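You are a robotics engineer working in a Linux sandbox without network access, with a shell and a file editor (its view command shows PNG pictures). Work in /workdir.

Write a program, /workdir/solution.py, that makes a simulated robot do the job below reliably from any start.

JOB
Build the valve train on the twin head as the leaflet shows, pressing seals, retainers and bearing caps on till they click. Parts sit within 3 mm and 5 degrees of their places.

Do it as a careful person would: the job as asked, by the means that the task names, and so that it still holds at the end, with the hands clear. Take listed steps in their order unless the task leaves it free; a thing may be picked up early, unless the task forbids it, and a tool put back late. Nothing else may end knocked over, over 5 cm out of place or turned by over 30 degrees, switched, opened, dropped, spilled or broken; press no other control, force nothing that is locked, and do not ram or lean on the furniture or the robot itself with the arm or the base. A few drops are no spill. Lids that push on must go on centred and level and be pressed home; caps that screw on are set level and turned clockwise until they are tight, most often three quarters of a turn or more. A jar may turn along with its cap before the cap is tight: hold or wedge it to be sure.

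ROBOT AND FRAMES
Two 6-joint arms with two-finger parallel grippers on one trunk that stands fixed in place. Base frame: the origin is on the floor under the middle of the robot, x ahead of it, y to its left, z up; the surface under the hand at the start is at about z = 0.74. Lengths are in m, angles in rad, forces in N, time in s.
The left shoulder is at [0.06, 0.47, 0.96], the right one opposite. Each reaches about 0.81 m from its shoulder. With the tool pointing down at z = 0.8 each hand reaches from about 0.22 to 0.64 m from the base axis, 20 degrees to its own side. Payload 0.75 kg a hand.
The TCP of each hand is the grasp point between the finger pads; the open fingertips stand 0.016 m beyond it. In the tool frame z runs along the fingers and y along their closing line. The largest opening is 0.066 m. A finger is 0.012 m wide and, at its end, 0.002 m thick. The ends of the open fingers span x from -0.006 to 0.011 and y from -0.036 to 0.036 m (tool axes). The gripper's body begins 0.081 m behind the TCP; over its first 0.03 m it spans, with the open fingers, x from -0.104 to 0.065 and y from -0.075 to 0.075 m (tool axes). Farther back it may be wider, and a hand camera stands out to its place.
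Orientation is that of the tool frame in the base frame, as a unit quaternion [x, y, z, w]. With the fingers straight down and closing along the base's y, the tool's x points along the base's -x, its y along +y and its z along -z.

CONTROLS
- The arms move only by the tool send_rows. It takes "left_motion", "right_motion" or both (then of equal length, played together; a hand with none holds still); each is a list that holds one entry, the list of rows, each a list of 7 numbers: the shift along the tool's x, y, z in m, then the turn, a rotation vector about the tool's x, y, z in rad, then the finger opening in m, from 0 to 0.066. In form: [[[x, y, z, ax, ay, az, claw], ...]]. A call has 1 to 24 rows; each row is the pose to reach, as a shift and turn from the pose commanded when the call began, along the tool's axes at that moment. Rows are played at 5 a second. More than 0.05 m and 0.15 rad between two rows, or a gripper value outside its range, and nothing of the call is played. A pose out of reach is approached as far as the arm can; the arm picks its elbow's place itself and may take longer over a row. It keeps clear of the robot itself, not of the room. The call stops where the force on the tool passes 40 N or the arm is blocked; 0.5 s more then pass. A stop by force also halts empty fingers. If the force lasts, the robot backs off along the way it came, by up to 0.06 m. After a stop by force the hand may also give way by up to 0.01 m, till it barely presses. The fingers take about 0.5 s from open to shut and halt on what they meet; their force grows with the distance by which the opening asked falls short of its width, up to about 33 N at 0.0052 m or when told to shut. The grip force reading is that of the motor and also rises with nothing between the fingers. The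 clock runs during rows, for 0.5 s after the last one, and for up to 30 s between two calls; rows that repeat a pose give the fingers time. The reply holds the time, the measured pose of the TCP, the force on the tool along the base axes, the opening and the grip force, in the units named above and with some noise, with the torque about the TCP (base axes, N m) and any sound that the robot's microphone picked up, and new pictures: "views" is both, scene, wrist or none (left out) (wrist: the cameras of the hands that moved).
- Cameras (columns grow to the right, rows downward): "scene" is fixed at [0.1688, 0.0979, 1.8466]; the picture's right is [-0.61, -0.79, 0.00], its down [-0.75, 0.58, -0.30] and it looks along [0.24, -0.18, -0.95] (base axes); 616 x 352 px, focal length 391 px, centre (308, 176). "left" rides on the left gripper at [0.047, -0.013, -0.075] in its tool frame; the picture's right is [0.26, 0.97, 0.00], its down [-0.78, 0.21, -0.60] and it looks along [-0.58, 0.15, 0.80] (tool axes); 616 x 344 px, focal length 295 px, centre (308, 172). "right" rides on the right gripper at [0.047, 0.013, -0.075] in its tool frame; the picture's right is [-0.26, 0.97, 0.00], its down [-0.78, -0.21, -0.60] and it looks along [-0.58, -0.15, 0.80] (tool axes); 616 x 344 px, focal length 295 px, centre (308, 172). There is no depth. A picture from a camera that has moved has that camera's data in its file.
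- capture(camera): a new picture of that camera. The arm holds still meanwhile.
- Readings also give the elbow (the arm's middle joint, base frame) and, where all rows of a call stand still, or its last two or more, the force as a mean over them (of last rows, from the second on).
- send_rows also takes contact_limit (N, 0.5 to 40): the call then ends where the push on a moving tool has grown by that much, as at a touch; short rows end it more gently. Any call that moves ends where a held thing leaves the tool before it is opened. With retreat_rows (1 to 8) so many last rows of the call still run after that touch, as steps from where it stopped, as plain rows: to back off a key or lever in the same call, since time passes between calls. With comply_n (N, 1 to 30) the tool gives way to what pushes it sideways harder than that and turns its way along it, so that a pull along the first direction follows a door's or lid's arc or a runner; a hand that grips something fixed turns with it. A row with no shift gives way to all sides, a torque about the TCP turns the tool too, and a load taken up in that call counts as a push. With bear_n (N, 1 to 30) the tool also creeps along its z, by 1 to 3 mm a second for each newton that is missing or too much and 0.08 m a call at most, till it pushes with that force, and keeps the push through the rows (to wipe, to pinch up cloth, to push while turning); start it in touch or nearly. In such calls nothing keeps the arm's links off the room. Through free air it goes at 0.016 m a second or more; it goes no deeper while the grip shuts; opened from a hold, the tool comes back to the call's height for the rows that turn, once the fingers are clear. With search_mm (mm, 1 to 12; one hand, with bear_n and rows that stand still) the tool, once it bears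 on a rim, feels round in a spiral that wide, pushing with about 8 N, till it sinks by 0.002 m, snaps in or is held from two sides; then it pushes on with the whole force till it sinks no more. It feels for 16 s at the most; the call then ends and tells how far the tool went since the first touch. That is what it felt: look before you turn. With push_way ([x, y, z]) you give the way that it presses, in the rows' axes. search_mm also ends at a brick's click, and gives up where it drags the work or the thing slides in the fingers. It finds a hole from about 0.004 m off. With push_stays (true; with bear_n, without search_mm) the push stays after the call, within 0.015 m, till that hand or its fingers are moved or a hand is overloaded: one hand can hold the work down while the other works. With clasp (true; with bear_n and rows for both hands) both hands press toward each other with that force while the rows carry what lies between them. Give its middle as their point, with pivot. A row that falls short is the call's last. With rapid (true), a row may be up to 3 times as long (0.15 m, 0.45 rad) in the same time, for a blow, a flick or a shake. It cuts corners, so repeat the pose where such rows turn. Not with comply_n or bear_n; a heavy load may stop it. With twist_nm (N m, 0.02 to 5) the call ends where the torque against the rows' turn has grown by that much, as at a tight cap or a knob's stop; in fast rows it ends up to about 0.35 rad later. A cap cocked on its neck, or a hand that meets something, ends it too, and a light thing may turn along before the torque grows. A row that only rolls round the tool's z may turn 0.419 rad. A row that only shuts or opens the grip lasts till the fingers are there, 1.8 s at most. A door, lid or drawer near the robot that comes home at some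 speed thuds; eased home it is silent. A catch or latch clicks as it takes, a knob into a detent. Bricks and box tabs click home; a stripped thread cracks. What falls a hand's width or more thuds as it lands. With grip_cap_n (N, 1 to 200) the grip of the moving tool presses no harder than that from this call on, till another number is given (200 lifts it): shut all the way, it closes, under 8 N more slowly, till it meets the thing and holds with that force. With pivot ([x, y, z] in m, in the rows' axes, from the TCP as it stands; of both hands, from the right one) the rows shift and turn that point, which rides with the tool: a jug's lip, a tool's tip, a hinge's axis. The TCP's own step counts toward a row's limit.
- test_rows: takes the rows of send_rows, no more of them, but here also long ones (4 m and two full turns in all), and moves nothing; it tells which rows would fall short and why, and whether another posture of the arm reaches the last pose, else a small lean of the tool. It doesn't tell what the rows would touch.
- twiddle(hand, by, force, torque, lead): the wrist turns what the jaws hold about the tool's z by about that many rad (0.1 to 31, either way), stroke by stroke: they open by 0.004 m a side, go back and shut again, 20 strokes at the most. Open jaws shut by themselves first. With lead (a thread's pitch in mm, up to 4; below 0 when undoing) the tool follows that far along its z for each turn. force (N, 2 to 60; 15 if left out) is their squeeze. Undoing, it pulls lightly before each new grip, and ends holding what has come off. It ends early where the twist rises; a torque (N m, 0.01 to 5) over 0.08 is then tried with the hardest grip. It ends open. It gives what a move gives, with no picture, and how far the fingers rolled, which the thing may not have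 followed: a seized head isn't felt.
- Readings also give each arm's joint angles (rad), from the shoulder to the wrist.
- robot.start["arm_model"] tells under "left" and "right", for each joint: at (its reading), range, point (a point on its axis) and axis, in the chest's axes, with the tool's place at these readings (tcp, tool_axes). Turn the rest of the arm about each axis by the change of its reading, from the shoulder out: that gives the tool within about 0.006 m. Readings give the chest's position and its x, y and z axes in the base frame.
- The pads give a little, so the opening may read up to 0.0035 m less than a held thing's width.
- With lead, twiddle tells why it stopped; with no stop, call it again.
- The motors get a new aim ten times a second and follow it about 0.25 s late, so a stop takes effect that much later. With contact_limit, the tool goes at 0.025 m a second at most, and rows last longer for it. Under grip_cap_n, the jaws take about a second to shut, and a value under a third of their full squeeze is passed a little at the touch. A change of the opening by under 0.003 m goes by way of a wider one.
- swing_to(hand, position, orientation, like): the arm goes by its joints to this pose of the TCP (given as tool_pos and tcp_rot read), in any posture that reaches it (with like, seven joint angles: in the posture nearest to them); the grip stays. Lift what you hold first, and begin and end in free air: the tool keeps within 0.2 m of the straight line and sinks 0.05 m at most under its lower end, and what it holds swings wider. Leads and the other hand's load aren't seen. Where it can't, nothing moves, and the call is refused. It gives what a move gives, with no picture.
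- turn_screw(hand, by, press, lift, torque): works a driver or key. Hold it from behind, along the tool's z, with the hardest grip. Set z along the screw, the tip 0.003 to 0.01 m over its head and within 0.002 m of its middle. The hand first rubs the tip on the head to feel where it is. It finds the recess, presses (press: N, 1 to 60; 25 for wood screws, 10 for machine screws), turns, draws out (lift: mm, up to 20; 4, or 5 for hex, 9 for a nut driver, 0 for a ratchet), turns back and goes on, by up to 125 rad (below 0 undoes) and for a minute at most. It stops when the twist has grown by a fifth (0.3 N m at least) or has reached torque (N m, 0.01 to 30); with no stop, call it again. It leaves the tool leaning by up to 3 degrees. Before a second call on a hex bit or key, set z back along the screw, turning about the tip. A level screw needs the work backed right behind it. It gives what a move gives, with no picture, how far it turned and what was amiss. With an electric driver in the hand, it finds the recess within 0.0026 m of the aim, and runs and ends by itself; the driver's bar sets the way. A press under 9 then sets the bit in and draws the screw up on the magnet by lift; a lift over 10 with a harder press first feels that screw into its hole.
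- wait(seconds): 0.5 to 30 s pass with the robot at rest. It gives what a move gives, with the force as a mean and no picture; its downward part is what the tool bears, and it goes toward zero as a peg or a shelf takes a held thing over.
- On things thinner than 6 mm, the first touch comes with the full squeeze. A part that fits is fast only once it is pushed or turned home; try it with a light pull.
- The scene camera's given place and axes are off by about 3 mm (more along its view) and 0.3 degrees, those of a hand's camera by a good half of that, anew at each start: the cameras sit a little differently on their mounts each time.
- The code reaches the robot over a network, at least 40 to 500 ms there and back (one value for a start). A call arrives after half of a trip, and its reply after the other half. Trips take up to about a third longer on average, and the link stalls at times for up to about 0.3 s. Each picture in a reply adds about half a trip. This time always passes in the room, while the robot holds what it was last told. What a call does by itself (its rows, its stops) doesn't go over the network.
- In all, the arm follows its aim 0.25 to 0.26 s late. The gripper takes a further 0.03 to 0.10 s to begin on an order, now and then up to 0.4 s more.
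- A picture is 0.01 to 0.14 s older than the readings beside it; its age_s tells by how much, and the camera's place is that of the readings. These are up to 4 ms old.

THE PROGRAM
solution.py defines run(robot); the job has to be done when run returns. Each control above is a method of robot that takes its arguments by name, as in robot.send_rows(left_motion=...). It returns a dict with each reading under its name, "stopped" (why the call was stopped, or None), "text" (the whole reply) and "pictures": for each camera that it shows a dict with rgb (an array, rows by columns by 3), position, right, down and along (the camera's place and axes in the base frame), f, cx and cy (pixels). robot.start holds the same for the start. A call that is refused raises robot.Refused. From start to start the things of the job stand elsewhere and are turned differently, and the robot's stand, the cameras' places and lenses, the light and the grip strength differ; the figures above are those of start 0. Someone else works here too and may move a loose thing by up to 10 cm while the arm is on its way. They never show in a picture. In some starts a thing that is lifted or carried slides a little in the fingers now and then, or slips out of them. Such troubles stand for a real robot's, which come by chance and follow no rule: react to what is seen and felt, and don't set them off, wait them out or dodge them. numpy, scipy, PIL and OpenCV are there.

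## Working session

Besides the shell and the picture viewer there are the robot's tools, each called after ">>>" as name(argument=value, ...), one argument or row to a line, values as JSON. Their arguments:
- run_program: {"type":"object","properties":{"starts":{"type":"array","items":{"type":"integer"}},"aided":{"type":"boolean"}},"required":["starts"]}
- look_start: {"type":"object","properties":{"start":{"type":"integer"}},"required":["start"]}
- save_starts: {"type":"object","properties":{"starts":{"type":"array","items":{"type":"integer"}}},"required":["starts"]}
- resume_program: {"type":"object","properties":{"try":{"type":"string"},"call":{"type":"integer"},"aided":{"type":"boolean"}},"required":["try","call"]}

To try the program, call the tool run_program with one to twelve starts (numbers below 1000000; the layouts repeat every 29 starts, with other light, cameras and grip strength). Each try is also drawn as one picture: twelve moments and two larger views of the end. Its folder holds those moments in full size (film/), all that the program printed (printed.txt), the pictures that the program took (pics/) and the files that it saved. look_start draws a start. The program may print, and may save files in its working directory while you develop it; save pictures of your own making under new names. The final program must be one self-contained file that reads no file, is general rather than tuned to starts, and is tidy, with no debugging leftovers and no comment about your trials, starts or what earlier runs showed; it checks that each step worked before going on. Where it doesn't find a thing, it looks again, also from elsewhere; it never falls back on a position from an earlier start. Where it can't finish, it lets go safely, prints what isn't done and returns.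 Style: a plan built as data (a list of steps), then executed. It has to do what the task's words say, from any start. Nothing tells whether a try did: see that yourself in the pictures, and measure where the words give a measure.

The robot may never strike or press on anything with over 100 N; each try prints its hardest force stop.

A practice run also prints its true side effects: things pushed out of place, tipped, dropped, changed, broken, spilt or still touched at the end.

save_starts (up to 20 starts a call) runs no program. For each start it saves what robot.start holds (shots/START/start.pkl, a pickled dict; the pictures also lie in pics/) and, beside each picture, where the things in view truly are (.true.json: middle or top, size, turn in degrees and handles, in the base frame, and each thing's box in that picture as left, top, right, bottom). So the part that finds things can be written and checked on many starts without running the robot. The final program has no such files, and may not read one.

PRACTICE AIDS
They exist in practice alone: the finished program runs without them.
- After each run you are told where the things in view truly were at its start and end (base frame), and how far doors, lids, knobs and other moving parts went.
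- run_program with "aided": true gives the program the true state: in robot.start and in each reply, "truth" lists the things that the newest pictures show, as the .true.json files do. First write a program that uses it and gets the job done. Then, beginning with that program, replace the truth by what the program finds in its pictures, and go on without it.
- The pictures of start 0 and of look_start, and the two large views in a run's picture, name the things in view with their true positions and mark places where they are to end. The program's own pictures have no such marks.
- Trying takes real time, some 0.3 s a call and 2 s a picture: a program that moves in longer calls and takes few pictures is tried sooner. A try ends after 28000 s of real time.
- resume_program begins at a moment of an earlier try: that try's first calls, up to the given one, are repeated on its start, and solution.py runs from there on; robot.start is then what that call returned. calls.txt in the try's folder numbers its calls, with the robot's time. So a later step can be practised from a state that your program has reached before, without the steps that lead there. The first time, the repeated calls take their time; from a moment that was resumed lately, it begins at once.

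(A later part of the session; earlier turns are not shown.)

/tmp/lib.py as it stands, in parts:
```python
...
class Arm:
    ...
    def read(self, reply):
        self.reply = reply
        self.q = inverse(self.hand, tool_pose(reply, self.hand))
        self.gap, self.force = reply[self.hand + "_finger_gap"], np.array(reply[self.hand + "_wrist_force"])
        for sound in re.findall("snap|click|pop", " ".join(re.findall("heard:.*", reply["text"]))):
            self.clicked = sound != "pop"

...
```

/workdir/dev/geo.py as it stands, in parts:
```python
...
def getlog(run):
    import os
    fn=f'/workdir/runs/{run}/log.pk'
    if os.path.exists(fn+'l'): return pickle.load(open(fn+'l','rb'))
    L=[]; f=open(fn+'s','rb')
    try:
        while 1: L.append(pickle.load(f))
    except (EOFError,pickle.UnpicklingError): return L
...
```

```bash
cd /workdir && cat dev/mk_view.py dev/t_ph.py dev/tr.py; cat dev/x3.py
```

```text
exec(open('/workdir/dev/geo.py').read())
def shape_of(n): v=globals()[n]; return getattr(v,'shape',v)
class Run:
    def __init__(s,run):
        s.name=run; s.L=replay(run); s.M=pickle.load(open(f'/workdir/runs/{run}/marks.pkl','rb')); s.head=Pose(*s.M['head'])
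        R=type('R',(),dict(start=s.L[0][2])); s.arms={h:Arm(R,h) for h in HANDS}
        for a,e in zip(s.arms.values(),s.M['errors']): a.errors=e
    def view(s,n,hand=None):
        r=s.L[n][2]; hand=hand or list(r['pictures'])[0]; a=s.arms[hand]; a.read(r); v=a.look(); v.reply=r; v.n=n; v.tool=a.pose
        for m in s.M['marks']:
            if m[0]==n: v.mat=m[4]
        return v
    def marks(s,n): return [([(shape_of(a),Pose(p,r)) for a,p,r in m[5]],[(shape_of(a),Pose(p,r)) for a,p,r in m[6]]) for m in s.M['marks'] if m[0]==n]
    def picture(s,n,sc=1,crop=None):
        v=s.view(n); im=cv2.resize((255*(v.rgb[...,::-1]/255)**.8).astype(np.uint8),None,fx=sc,fy=sc,interpolation=cv2.INTER_CUBIC); c=None
        for B,K in s.marks(n):
            im=draw(v,B,K,sc,None,(0,0,255) if len(B)==1 and B[0][0] is not HEAD else (0,255,0),im)
            if len(B)==1 and B[0][0] is not HEAD: c=v.project(B[0][1](np.mean(B[0][0].bounds,0)))
        if crop:
            c=np.clip(c if c is not None else (308,172),(crop[0]/2,crop[1]/2),(616-crop[0]/2,344-crop[1]/2)); x,y=((c-np.array(crop)/2)*sc).astype(int); im=im[y:y+int(crop[1]*sc),x:x+int(crop[0]*sc)]
        im=np.ascontiguousarray(im[::-1,::-1]); cv2.putText(im,f'{s.name[9:]}:{n}',(3,13),0,.45,(0,255,255),1); return im
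if __name__=='__main__' and 'mk_view' in sys.argv[0]:
    # out cols scale crop run:call,call ...
    cols,sc=int(sys.argv[1]),float(sys.argv[2]); crop=tuple(map(int,sys.argv[3].split('x'))) if 'x' in sys.argv[3] else None; ims=[]
    for a in sys.argv[4:]:
        run,calls=a.split(':'); R=Run(run.replace('_','_start')); ims+=[R.picture(int(n),sc,crop) for n in calls.split(',')]
    tile(ims,cols,'/workdir/v/a.png',rot=False)
exec(open('/workdir/dev/mk_view.py').read())
from multiprocessing import Pool
def world_at(R,n):
    W=World(); W.head=R.head; W.fixtures=[(shape_of(a),Pose(p,r)) for a,p,r in R.M['fixtures']]
    H=[m for m in R.M['marks'] if m[5][0][0]=='HEAD' and m[0]<=n+6]
    for a,p,r in (H[-1][5][1:]+H[-1][6][1:]) if H else []:
        k=globals()[a]; seat=min(k.seats,key=lambda s:norm((W.head@s).p-p))
        if (k,seat) not in W.seated: W.seated.append((k,seat))
    return W
def features(k,v,pose,W):
    bl=[b for b in W.bodies() if b[0].distance(b[1].inv(pose(k.middle)[None]))[0]<.08]
    p,u,nr=visible_edges(v,[(k.shape,pose)],bl); allp=len(visible_edges(v,[(k.shape,pose)])[0])
    if len(p)<6: return None
    o,s=find_edges(v,u,nr,2,k.edges,v.scale(pose.p)); hits=(np.minimum(2*s,1)*np.exp(-.5*(o/.8)**2)).max(1)
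    d=u-v.project(pose(k.middle)); sec=(np.arctan2(d[:,1],d[:,0])/np.pi*4).astype(int)%8 if 0 else np.floor(np.arctan2(d[:,1],d[:,0])/np.pi*4).astype(int)%8
    S=np.array([(hits[sec==i].sum()+.3)/((sec==i).sum()+1) for i in range(8)])
    hd=np.rint(np.arctan2(nr[:,1],nr[:,0])*4/np.pi).astype(int)%4
    Hh=np.array([(hits[hd==i].sum()+.3)/((hd==i).sum()+1) for i in range(4)])
    return [hits.mean(),len(p),len(p)/allp,likeness(k,v,pose)[0],np.exp(np.log(S).mean()),np.sort(S)[:3].mean(),Hh.min(),norm(v.pose.p-pose.p)]
NAMES={'seal':SEAL,'valve spring':SPRING,'retainer':RETAINER,'tappet':TAPPET,'cap':CAP}
def one(run):
    R=Run(run); out=[]; seen=set(); lastn=-99
    for m in R.M['marks']:
        n=m[0]
        if n in seen: continue
        try: v=R.view(n,m[1])
        except Exception: continue
        if v.reply[m[1]+'_finger_gap']<.064: continue
        seen.add(n); W=world_at(R,n); c=v.at_height(v.centre,TABLE+.02); near=HEAD.distance(W.head.inv(c[None]))[0]<.06
        for name,k in NAMES.items():
            T=[t for t in v.reply.get('truth',[]) if t['name'].endswith(name) and 'centre' in t]
            own=m[5][0][0]!='HEAD' and globals()[m[5][0][0]] is k
            if not own and not(near and n-lastn>25): continue
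            W.dropped={k}; seated=W.seated; 
            for p in find(k,[v],W,2,c[:2]+np.outer((-1,1),(1,1))*.1):
                f=features(k,v,p.pose,W)
                if f is None: continue
                t=min(T,key=lambda t:norm(p.middle-t['centre']),default=None); d=norm(p.middle-t['centre']) if t else 1
                onhead=HEAD.distance(W.head.inv(p.middle[None]))[0]<.045 and p.middle[2]>TABLE+.016 and float(W.floor(*p.middle[:2]))>TABLE+.008
                out.append((run,n,name,d,onhead,p.score,p.lean/DEG,f,p.middle))
        if near and n-lastn>25: lastn=n
    return out
if __name__=='__main__' and 't_ph' in sys.argv[0]:
    with Pool(2) as P: D=sum(P.map(one,['016_start9','016_start13','016_start17','016_start21']),[])
    pickle.dump(D,open('/workdir/v/ph.pkl','wb'))
exec(open('/workdir/dev/geo.py').read())
L=getlog(sys.argv[1]); a,b=int(sys.argv[2]),int(sys.argv[3]); last=None
for i in range(a,min(b+1,len(L))):
    r=L[i][2]
    if r.get('truth') and r['pictures']:
        T=[t for t in r['truth'] if sys.argv[4] in t['name']]
        print(i,round(r['time']),*['%s(%.0f,%.0f,%.0f|%.0f)'%(t['name'][-2:] if len(sys.argv)<6 else t['name'],*(np.array(t['centre'])-(0,0,.74))*1e3,t.get('tilt',0) or 0) for t in T])

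import pickle,sys,time
SPY=None
U6=np.array([MM]*3+[DEG]*3)
def brief(p): return '%.2f(%.0f,%.0f,%.0f|%.0f)'%(p.score,*(p.middle-(0,0,TABLE))/MM,p.lean/DEG)
def fmt(a):
    with np.printoptions(precision=1,suppress=True,linewidth=200): return ' '.join(str(round(float(x),2) if isinstance(x,(float,np.floating)) else x).replace('\n','') for x in a)
def note(*a):
    if SPY: print(f'[{SPY.n} {SPY.t:.0f}s]',fmt(a),file=SPY.f,flush=True)
def shape_name(s): return next(n for n,v in globals().items() if n.isupper() and (v is s or getattr(v,'shape',None) is s))
def mark(view,what,pose,blockers=()):
    if SPY:
        B=[(what.shape,pose)] if isinstance(what,Looks) else [(s,pose@p) for s,p in what]
        pk=lambda B:[(shape_name(s),p.p,p.r) for s,p in B]
        SPY.marks.append((SPY.n,view.arm.hand,view.pose.p,view.pose.r,view.mat,pk(B),pk(blockers)))
class Spy:
    """dev only: logs every call"""
    def __init__(s,robot):
        s.r=robot; s.start=robot.start; s.Refused=robot.Refused; s.n=0; s.marks=[]; s.lf=open('log.pks','wb'); s.keep('start',{},robot.start); s.f=open('notes.txt','w')
    def keep(s,name,kw,r):
        q={k:v for k,v in r.items() if k!='pictures'}; q['pictures']={c:{k:v for k,v in p.items() if k!='rgb'} for c,p in (r.get('pictures') or {}).items()}
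        pickle.dump((name,kw,q),s.lf); s.lf.flush(); s.t=r.get('time',0)
    def __getattr__(s,name):
        def call(**kw):
            try: r=getattr(s.r,name)(**kw)
            except s.Refused as e: note('  REFUSED',name,str(e)[:300]); raise
            s.n+=1; s.keep(name,kw,r)
            x=[l for l in r['text'].split('\n') if not l.startswith(('left_','right_','chest','time','taken','stops so')) and 'joints allow' not in l and l.strip()]
            if x or r.get('stopped'): note('  !',r.get('stopped'),' / '.join(x)[:300])
            return r
        return call
def spied(run):
    def wrapped(robot):
        global SPY
        SPY=Spy(robot); init=Workplace.__init__
        def keep(s,r): init(s,r); SPY.place=s
        Workplace.__init__=keep
        try: run(SPY)
        finally:
            note('cpu',time.process_time()); w=SPY.place.world
            pickle.dump(dict(marks=SPY.marks,errors=[a.errors for a in SPY.place.arms],head=w.head and (w.head.p,w.head.r),fixtures=[(shape_name(s),p.p,p.r) for s,p in w.fixtures]),open('marks.pkl','wb'))
    return wrapped
```

```bash
cd /workdir && export OMP_NUM_THREADS=1 && python dev/tr.py 020_start44 461 520 camshaft x; python dev/tr.py 020_start44 489 489 housing x;  python dev/mk_view.py 2 1.4 0 020_44:472,473,489,491,493,510
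```

```text
461 737 camshaft(516,-291,16|11)
462 741 camshaft(516,-291,16|11)
464 750 camshaft(516,-291,16|11)
466 760 camshaft(516,-291,16|11)
467 762 camshaft(516,-291,16|11)
472 770 camshaft(471,-4,149|12)
473 772 camshaft(471,-7,133|13)
489 803 camshaft(475,-6,123|14)
491 812 camshaft(475,-6,123|14)
493 821 camshaft(475,-6,123|14)
494 825 camshaft(475,-6,123|14)
496 835 camshaft(475,-6,123|14)
498 846 camshaft(475,-6,123|14)
499 853 camshaft(475,-6,123|14)
501 861 camshaft(475,-6,123|14)
503 870 camshaft(475,-6,123|14)
504 874 camshaft(475,-6,123|14)
506 884 camshaft(475,-6,123|14)
508 894 camshaft(475,-6,123|14)
509 899 camshaft(475,-6,123|14)
510 901 camshaft(475,-6,123|14)
520 918 camshaft(417,-13,75|116)
489 803 cam housing(475,0,106|0)
```

View /workdir/v/a.png

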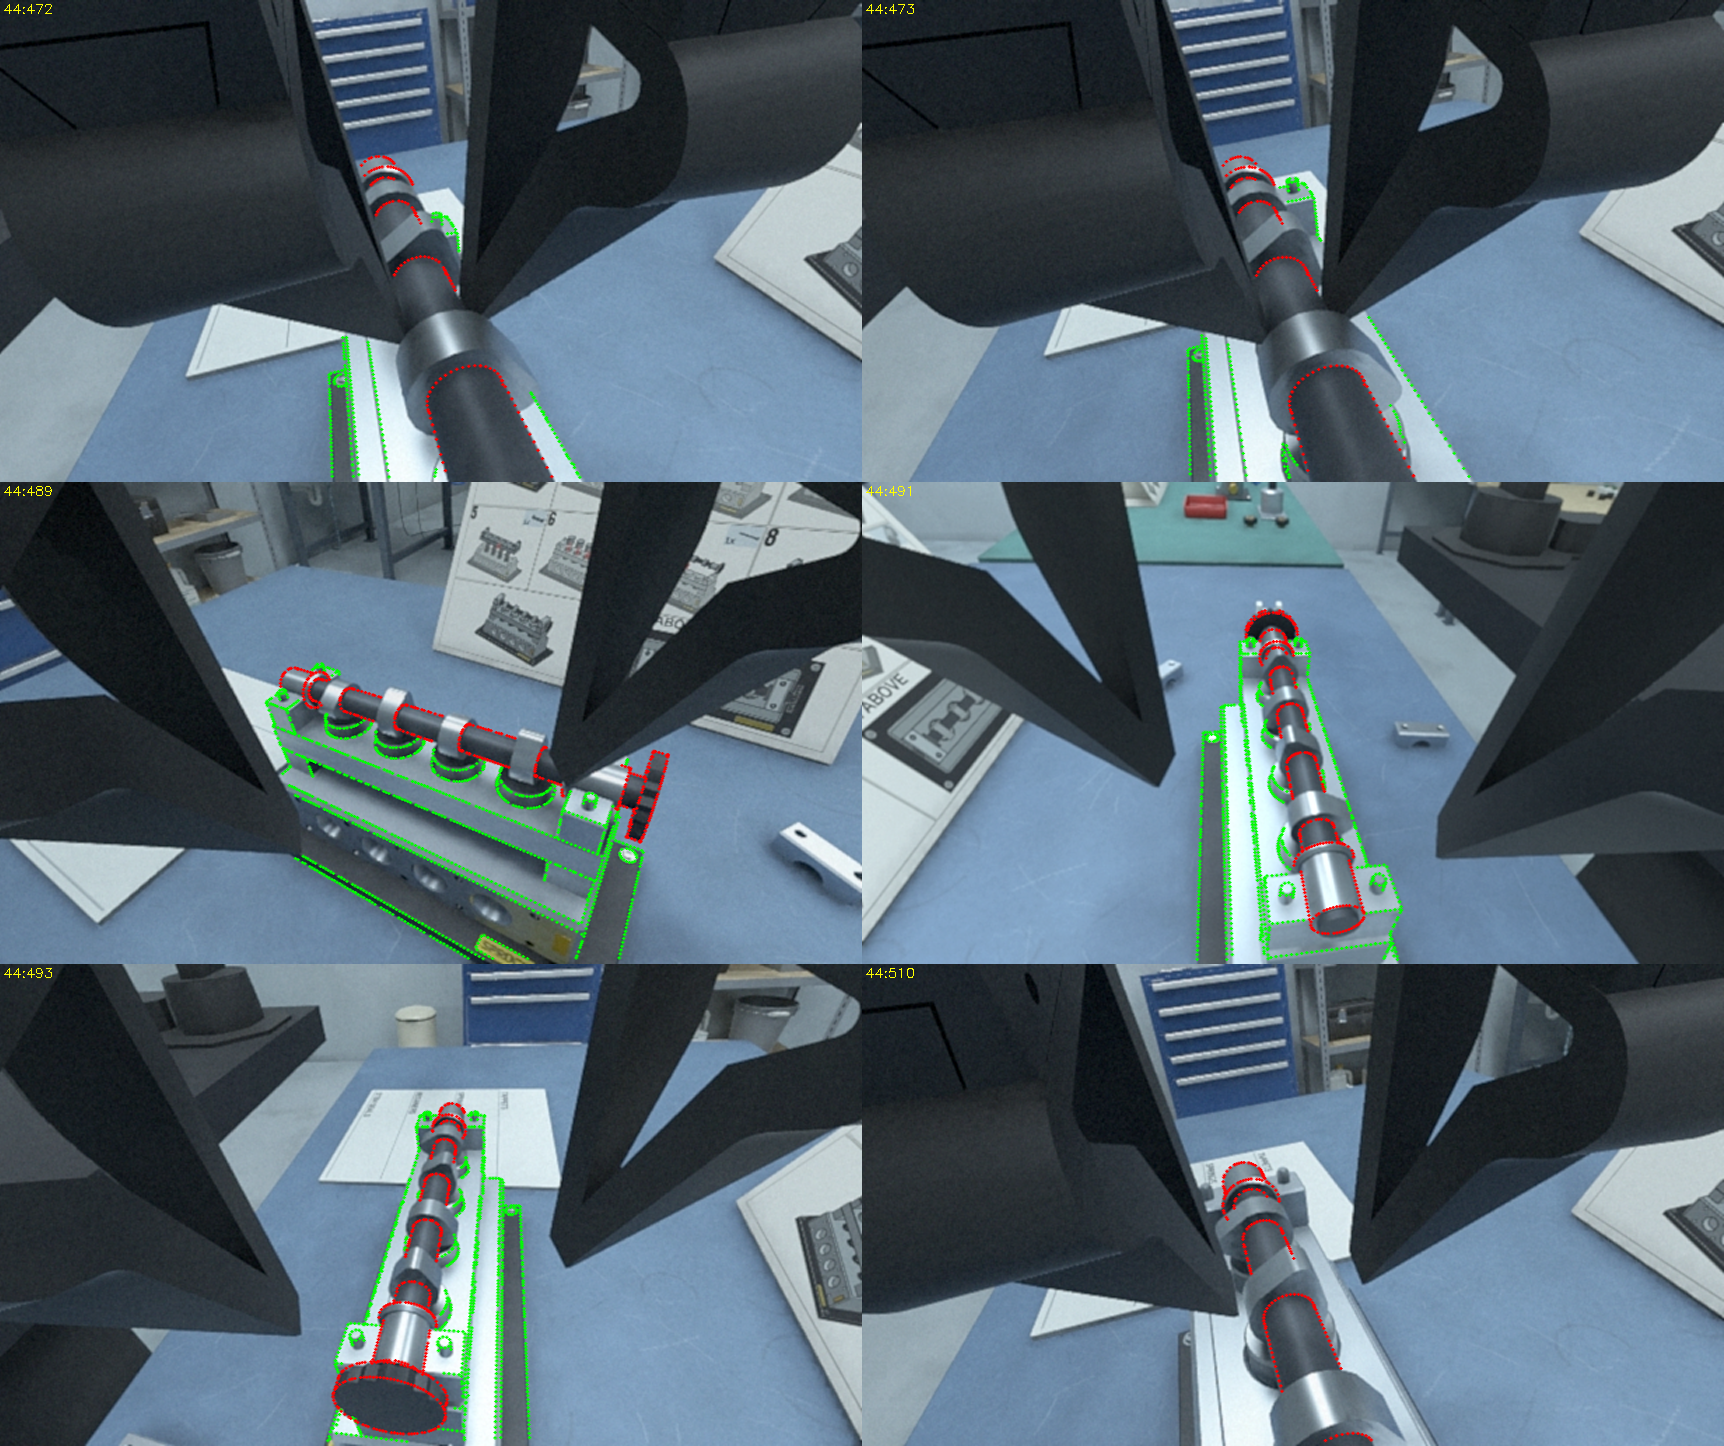

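```bash
cd /workdir && export OMP_NUM_THREADS=1; python dev/tr.py 020_start44 0 460 camshaft x | awk '{print $3}' | uniq -c | head
```

```text
     97 camshaft(516,-291,16|11)
```

```bash
cd /workdir && export OMP_NUM_THREADS=1 && for r in runs/020_start* runs/018_start*; do b=$(basename $r); echo $b $(python dev/tr.py $b 0 2000 camshaft x | awk '{print $3}' | sed -n '1p;$p'); done
```

```text
020_start18 camshaft(541,-187,16|11) camshaft(425,46,123|11)
020_start19 camshaft(436,-447,30|4) camshaft(425,-106,123|3)
020_start20 camshaft(407,-272,30|4) camshaft(425,-6,123|4)
020_start22 camshaft(344,-255,16|11) camshaft(425,-105,123|11)
020_start24 camshaft(575,-313,16|11) camshaft(425,-6,123|11)
020_start25 camshaft(558,-319,16|11) camshaft(475,-105,123|13)
020_start26 camshaft(445,-422,30|4) camshaft(425,-106,123|8)
020_start27 camshaft(480,-360,30|4) camshaft(475,-56,123|3)
020_start33 camshaft(564,-291,16|11) camshaft(425,-105,123|11)
020_start35 camshaft(531,-87,16|11) camshaft(425,-5,123|12)
020_start43 camshaft(575,-268,16|11) camshaft(425,-6,123|11)
020_start44 camshaft(516,-291,16|11) camshaft(417,-13,75|116)
018_start11 camshaft(566,-428,16|11) camshaft(475,-55,123|12)
018_start30 camshaft(392,-387,30|4) camshaft(425,-55,123|3)
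018_start32 camshaft(438,-376,30|4) camshaft(475,-55,123|6)
018_start33 camshaft(564,-291,16|11) camshaft(424,-104,124|127)
018_start34 camshaft(385,-429,30|4) camshaft(425,-105,123|5)
018_start35 camshaft(531,-87,16|11) camshaft(512,-102,16|34)
018_start36 camshaft(455,-359,30|4) camshaft(425,-56,123|7)
018_start37 camshaft(403,-278,30|4) camshaft(425,-6,123|4)
018_start39 camshaft(448,-382,30|4) camshaft(475,-106,123|5)
018_start41 camshaft(442,-430,30|4) camshaft(475,-155,123|7)
018_start43 camshaft(575,-268,16|11) camshaft(425,-6,123|13)
018_start44 camshaft(516,-291,16|11) camshaft(516,-291,16|11)
```

```bash
cd /workdir && export OMP_NUM_THREADS=1 && ls runs/020_start43 runs/020_start43/film | head -40; python - <<'E'
exec(open('/workdir/dev/geo.py').read())
L=getlog('020_start43')
for r in (L[1][2],L[-3][2],):
    for t in r.get('truth',[]):
        if 'camshaft' in t['name']: print(t)
for i in range(len(L)-1,0,-1):
    T=[t for t in L[i][2].get('truth',[]) if t['name']=='camshaft']
    if T: print(i,T); break
E
ls v | head -100
```

```text
runs/020_start43:
calls.txt
film
film.png
log.pks
marks.pkl
notes.txt
pics
printed.txt
solution.py

runs/020_start43/film:
00_0s.png
01_37s.png
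02_101s.png
03_129s.png
04_179s.png
05_249s.png
06_346s.png
07_481s.png
08_663s.png
09_779s.png
10_912s.png
11_1063s.png
{'name': 'camshaft', 'centre': [0.575, -0.268, 0.756], 'size': [0.234, 0.042, 0.042], 'yaw': -3.0, 'tilt': 11, 'foot_top_z': [0.727, 0.785]}
{'name': 'camshaft', 'centre': [0.425, -0.005, 0.863], 'size': [0.234, 0.042, 0.042], 'yaw': -90.0, 'tilt': 11, 'foot_top_z': [0.838, 0.887]}
559 [{'name': 'camshaft', 'centre': [0.425, -0.005, 0.863], 'size': [0.234, 0.042, 0.042], 'yaw': -90.0, 'tilt': 11, 'foot_top_z': [0.838, 0.887]}]
a.png
b.png
cal_008_start0.pkl
cal_008_start11.pkl
cal_008_start19.pkl
cal_008_start23.pkl
cal_009_start0.pkl
cal_009_start19.pkl
cal_012_start1.pkl
cal_012_start13.pkl
cal_012_start17.pkl
cal_012_start18.pkl
cal_012_start20.pkl
cal_012_start21.pkl
cal_012_start22.pkl
cal_012_start28.pkl
cal_012_start3.pkl
cal_012_start4.pkl
cal_012_start6.pkl
cal_012_start9.pkl
cal_013_start0.pkl
cal_013_start17.pkl
cal_013_start2.pkl
cal_013_start9.pkl
cal_old
found_008_start0.pkl
found_008_start11.pkl
found_008_start19.pkl
found_008_start23.pkl
found_009_start19.pkl
found_012_start1.pkl
found_012_start13.pkl
found_012_start17.pkl
found_012_start18.pkl
found_012_start20.pkl
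found_012_start21.pkl
found_012_start22.pkl
found_012_start28.pkl
found_012_start3.pkl
found_012_start4.pkl
found_012_start6.pkl
found_012_start9.pkl
lim.pkl
obs.pkl
ph.pkl
t6.txt
```

```bash
cd /workdir && ls runs | head -30; for d in runs/00[1-7]*; do echo $d $(ls $d/pics 2>/dev/null | wc -l) $(ls $d | tr '\n' ' '); done; ls pics v/*.png v/*.jpg 2>/dev/null | head -30
```

```text
003_start3
004_start0
005_start0
006_start11
006_start23
006_start6
006_start9
007_start0
008_start0
008_start11
008_start19
008_start23
009_start0
009_start19
010_start0
011_start0
012_start1
012_start13
012_start17
012_start18
012_start20
012_start21
012_start22
012_start28
012_start3
012_start4
012_start6
012_start9
013_start0
013_start17
runs/003_start3 6 pics
runs/004_start0 32 calls.txt film film.png log.pkl pics printed.txt solution.py
runs/005_start0 62 calls.txt film film.png log.pkl pics printed.txt solution.py
runs/006_start11 56 calls.txt film film.png log.pkl pics printed.txt solution.py
runs/006_start23 56 calls.txt film film.png log.pkl pics printed.txt solution.py
runs/006_start6 56 calls.txt film film.png log.pkl pics printed.txt solution.py
runs/006_start9 56 calls.txt film film.png log.pkl pics printed.txt solution.py
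runs/007_start0 60 calls.txt film film.png log.pkl pics printed.txt solution.py
v/a.png
v/b.png

pics:
```

```bash
cd /workdir && python - <<'E'
import glob,json,numpy as np,cv2
out=[]
for d in ('004_start0','005_start0','007_start0'):
    for f in sorted(glob.glob(f'runs/{d}/pics/*.png')):
        im=cv2.imread(f); 
        if 'scene' in f: continue
        g=im.astype(int); w=((g.min(2)>150)&(np.ptp(g,axis=2)<25)).mean()
        e=cv2.Canny(im,60,120).mean()
        out.append((w*e,f))
out.sort(reverse=True)
print(out[:8])
ims=[cv2.imread(f)[::-1,::-1] for _,f in out[:6]]
ims=[cv2.resize(i,None,fx=1.5,fy=1.5,interpolation=cv2.INTER_CUBIC) for i in ims]
cv2.imwrite('v/a.png',np.vstack([np.hstack(ims[i:i+2]) for i in (0,2,4)]))
E
```

```text
[(np.float64(8.238055700812668), 'runs/005_start0/pics/008_right.png'), (np.float64(7.270933361129619), 'runs/005_start0/pics/003_right.png'), (np.float64(6.913711057830564), 'runs/005_start0/pics/005_right.png'), (np.float64(5.016826711004133), 'runs/004_start0/pics/004_right.png'), (np.float64(4.831471745930553), 'runs/005_start0/pics/007_right.png'), (np.float64(4.734426764296388), 'runs/004_start0/pics/003_right.png'), (np.float64(4.613843221638359), 'runs/005_start0/pics/002_right.png'), (np.float64(4.522499296613916), 'runs/004_start0/pics/017_left.png')]
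```

View /workdir/v/a.png

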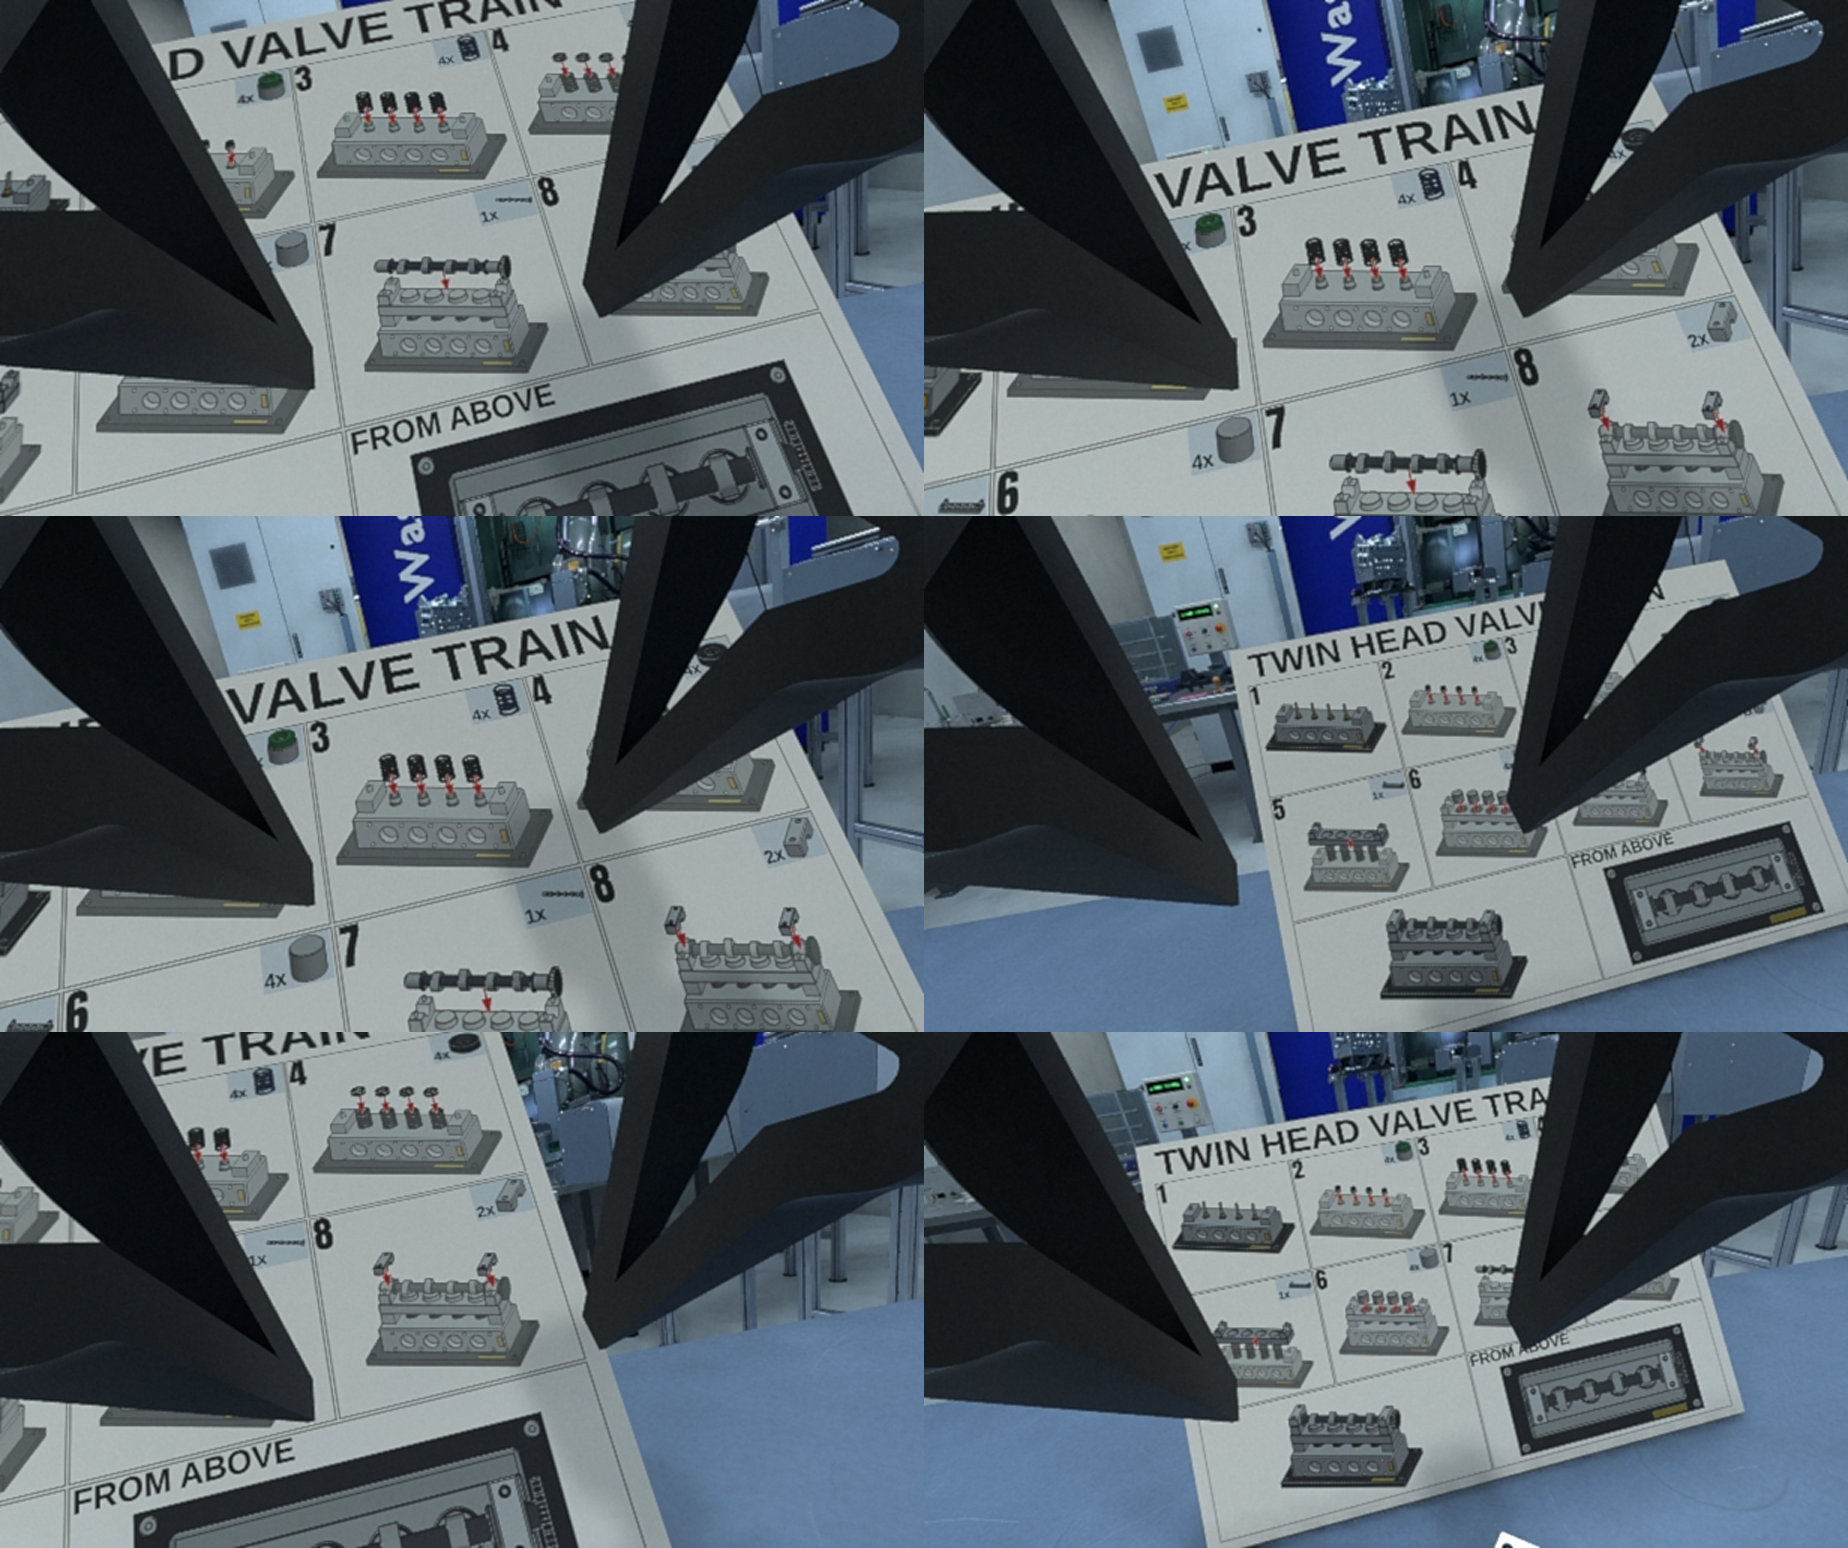

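```bash
cd /workdir && export OMP_NUM_THREADS=1 && cat dev/geo.py dev/crops.py; for r in 020_start19 020_start20 020_start43 020_start27; do echo $r; awk '/== camshaft/{f=1} /== bearing/{f=0} f' runs/$r/notes.txt | grep -E 'spot|mouth|hold|confirm' | awk '{printf "%s%s ", $1,$3}'; echo; done
```

```text
import sys,glob,pickle,json
src=''.join(open(f).read() for f in sorted(glob.glob('/workdir/src/*.py'))); exec(src)
sys.path.insert(0,'/workdir/dev'); import kin
np.set_printoptions(precision=2,suppress=True,linewidth=180)
def darkmask(v):
    g=cv2.GaussianBlur(v.rgb.max(2),(0,0),1.5); return g
def draw(v,bodies,blockers=(),s=3,box=None,col=(0,0,255),im=None):
    if im is None: im=cv2.resize((255*(v.rgb[...,::-1]/255)**.8).astype(np.uint8),None,fx=s,fy=s,interpolation=cv2.INTER_CUBIC)
    p,u,n=visible_edges(v,bodies,blockers)
    for a in u: cv2.circle(im,tuple(np.rint(((a+.5)*s-.5)*4).astype(int)),4,col,-1,cv2.LINE_AA,2)
    if box=='auto':
        lo=np.maximum(u.min(0)-8,0).astype(int)*s; hi=(u.max(0)+8).astype(int)*s; im=im[lo[1]:hi[1],lo[0]:hi[0]]
    return im
def tile(ims,cols,fn,rot=True):
    H=max(i.shape[0] for i in ims);W=max(i.shape[1] for i in ims)
    ims=[cv2.copyMakeBorder(np.ascontiguousarray(i[::-1,::-1]) if rot else i,0,H-i.shape[0],0,W-i.shape[1],0) for i in ims]
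    while len(ims)%cols: ims.append(ims[0]*0)
    cv2.imwrite(fn,np.vstack([np.hstack(ims[i:i+cols]) for i in range(0,len(ims),cols)]))

def load(run,tags=None):
    """[(tag,hand,view,reply)] with calibrated mounts and finger masks"""
    L=pickle.load(open(f'/workdir/runs/{run}/log.pkl','rb')); M={h:find_mount(L[0][1],h) for h in HANDS}; out=[]
    for e in L:
        t,r=e[:2]
        for h in HANDS:
            if h in r.get('pictures',{}) and h+'_tool_pos' in r and (tags is None or t in tags):
                v=View(r['pictures'][h]); v.mount=M[h]; v.tool=tool_pose(r,h); v.pose=v.told=v.tool@M[h]; cover_fingers(v,M[h],r[h+'_finger_gap']); v.hand=h; v.reply=r; v.tag=t; out.append(v)
    return out
def refine(make,P,free,obs,reaches=(4,3,2,2),prior=3.0,paint=plain,pp=(.02,.1)):
    """make(P)->[(shape,pose)]; obs=[[view,pose]] ; refines P[free] and the poses"""
    P=dict(P); P0=dict(P)
    def pts(P,v,pose):
        o=[s.outline((pose@p).inv(v.pose.p)) for s,p in make(P)]
        return np.vstack([(pose@p)(a[0]) for a,(s,p) in zip(o,make(P))])
    for reach in reaches:
        B=make(P); Bd=[make({**P,k:P[k]+1e-4}) for k in free]; J=[];O=[];W=[]; n=len(free)
        for i,(v,pose) in enumerate(obs):
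            get=lambda B:np.vstack([(pose@p)(s.outline((pose@p).inv(v.pose.p))[0]) for s,p in B])
            allp=get(B); p,u,nr=visible_edges(v,[(s,pose@q) for s,q in B])
            from scipy.spatial import cKDTree
            idx=cKDTree(allp).query(p)[1]; j=edge_jacobian(v,p,nr,pose.p); row=np.zeros((len(p),n+6*len(obs))); row[:,n+6*i:n+6*i+6]=j
            for k,b in enumerate(Bd):
                q=get(b)
                if len(q)==len(allp): row[:,k]=((q[idx]-p)/1e-4*j[:,:3]).sum(1)
            o,w=find_edges(v,u,nr,reach,paint,v.scale(pose.p)); J.append(row);O.append(o);W.append(w)
        J,O,W=map(np.vstack,(J,O,W)); pr=np.diag([prior**-2]*n+([pp[0]**-2]*3+[pp[1]**-2]*3)*len(obs)); x=np.zeros(J.shape[1]); d=np.r_[[P[k]-P0[k] for k in free],np.zeros(6*len(obs))]
        for sc in np.geomspace(.7*reach,.5,6):
            m=O-(J@x)[:,None]; w=W*np.exp(-.5*(m/sc)**2); w/=(w.sum(1,keepdims=True)+.15)*max(sc,.8)**2
            H=J.T@(J*w.sum(1)[:,None]); x+=np.linalg.solve(H+pr,J.T@(w*m).sum(1)-pr@(x+d))
        for k,a in zip(free,x): P[k]+=a
        for i,o in enumerate(obs): o[1]=o[1].nudged(x[n+6*i:n+6*i+6])
    sd=np.sqrt(np.diag(np.linalg.inv(H+pr)))
    print(' '.join(f'{k}={P[k]:.2f}({s:.2f})' for k,s in zip(free,sd)),'hit',(abs(m).min(1)<.7).mean().round(2))
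    return P
def pnp(v,P,uv):
    K=np.array([[v.f,0,v.centre[0]],[0,v.f,v.centre[1]],[0,0,1]]); uv=np.array([615,343])-np.array(uv,float)
    ok,r,t=cv2.solvePnP(np.array(P,float)*MM,uv,K,None,flags=cv2.SOLVEPNP_SQPNP); return v.pose@Pose(t.ravel(),turn(r))
def truth(r,name): return [t for t in r['truth'] if name in t['name']]
exec(open('/workdir/dev/x3.py').read())
def getlog(run):
    import os
    fn=f'/workdir/runs/{run}/log.pk'
    if os.path.exists(fn+'l'): return pickle.load(open(fn+'l','rb'))
    L=[]; f=open(fn+'s','rb')
    try:
        while 1: L.append(pickle.load(f))
    except (EOFError,pickle.UnpicklingError): return L
def replay(run):
    """replies of a Spy log with their pictures"""
    L=getlog(run)
    class Lazy(dict):
        def __missing__(s,k): s['rgb']=cv2.imread(s['file'])[...,::-1]; return s['rgb']
    F={c:sorted(glob.glob(f'/workdir/runs/{run}/pics/*_{c}.png'),key=lambda f:int(f.split('/')[-1].split('_')[0])) for c in ('left','right','scene')}
    for i,(n,kw,r) in enumerate(L):
        for c in r['pictures']: r['pictures'][c]=Lazy(r['pictures'][c],file=F[c].pop(0) if F[c] else None)
    return L
class Fake:
    """plays a log back, whatever is asked"""
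    class Refused(Exception): pass
    def __init__(s,run): s.L=replay(run); s.start=s.L[0][2]; s.n=0; s.truth=[r['truth'] for n,k,r in s.L[:8] if r.get('truth')]; s.quiet=False
    def send_rows(s,**k): s.n=min(s.n+1,len(s.L)-1); return s.L[s.n][2]
    def note(s,*a):
        if not s.quiet:
            with np.printoptions(precision=1): print(f'[{s.n}]',*[round(float(x),2) if isinstance(x,(float,np.floating)) else x for x in a])
exec(open('/workdir/dev/mk_view.py').read())
# crops round the marked part, without overlay: size_mm px run:n,n
ims=[]; size,px=float(sys.argv[1])*MM,int(sys.argv[2])
for a in sys.argv[3:]:
    run,calls=a.split(':'); R=Run(run.replace('_','_start'))
    for n in map(int,calls.split(',')):
        v=R.view(n); B=[b for b,k in R.marks(n) if len(b)==1 and b[0][0] is not HEAD][-1][0]; m=B[1](np.mean(B[0].bounds,0)); c=v.project(m); s=px/(size*v.scale(m))
        M=np.array([[-s,0,px/2+s*c[0]],[0,-s,px/2+s*c[1]]]); im=cv2.warpAffine((255*(v.rgb[...,::-1]/255)**.7).astype(np.uint8),M,(px,px),flags=cv2.INTER_CUBIC)
        cv2.putText(im,f'{run}:{n}',(3,13),0,.45,(0,255,255),1); ims.append(im)
tile(ims,1600//px,'/workdir/v/a.png',rot=False)
020_start19
[441spot [442mouth [443mouth [448hold [449hold [458confirm 
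020_start20
[553spot [554spot [555mouth [556mouth [561hold [562hold [574confirm [576confirm 
020_start43
[465spot [466mouth [467mouth [482spot [484spot [486spot [487spot [489spot [491spot [492mouth [493mouth [501hold [502hold [511confirm [514confirm 
020_start27
[507spot [508mouth [509mouth [514hold [515hold [526confirm 
```

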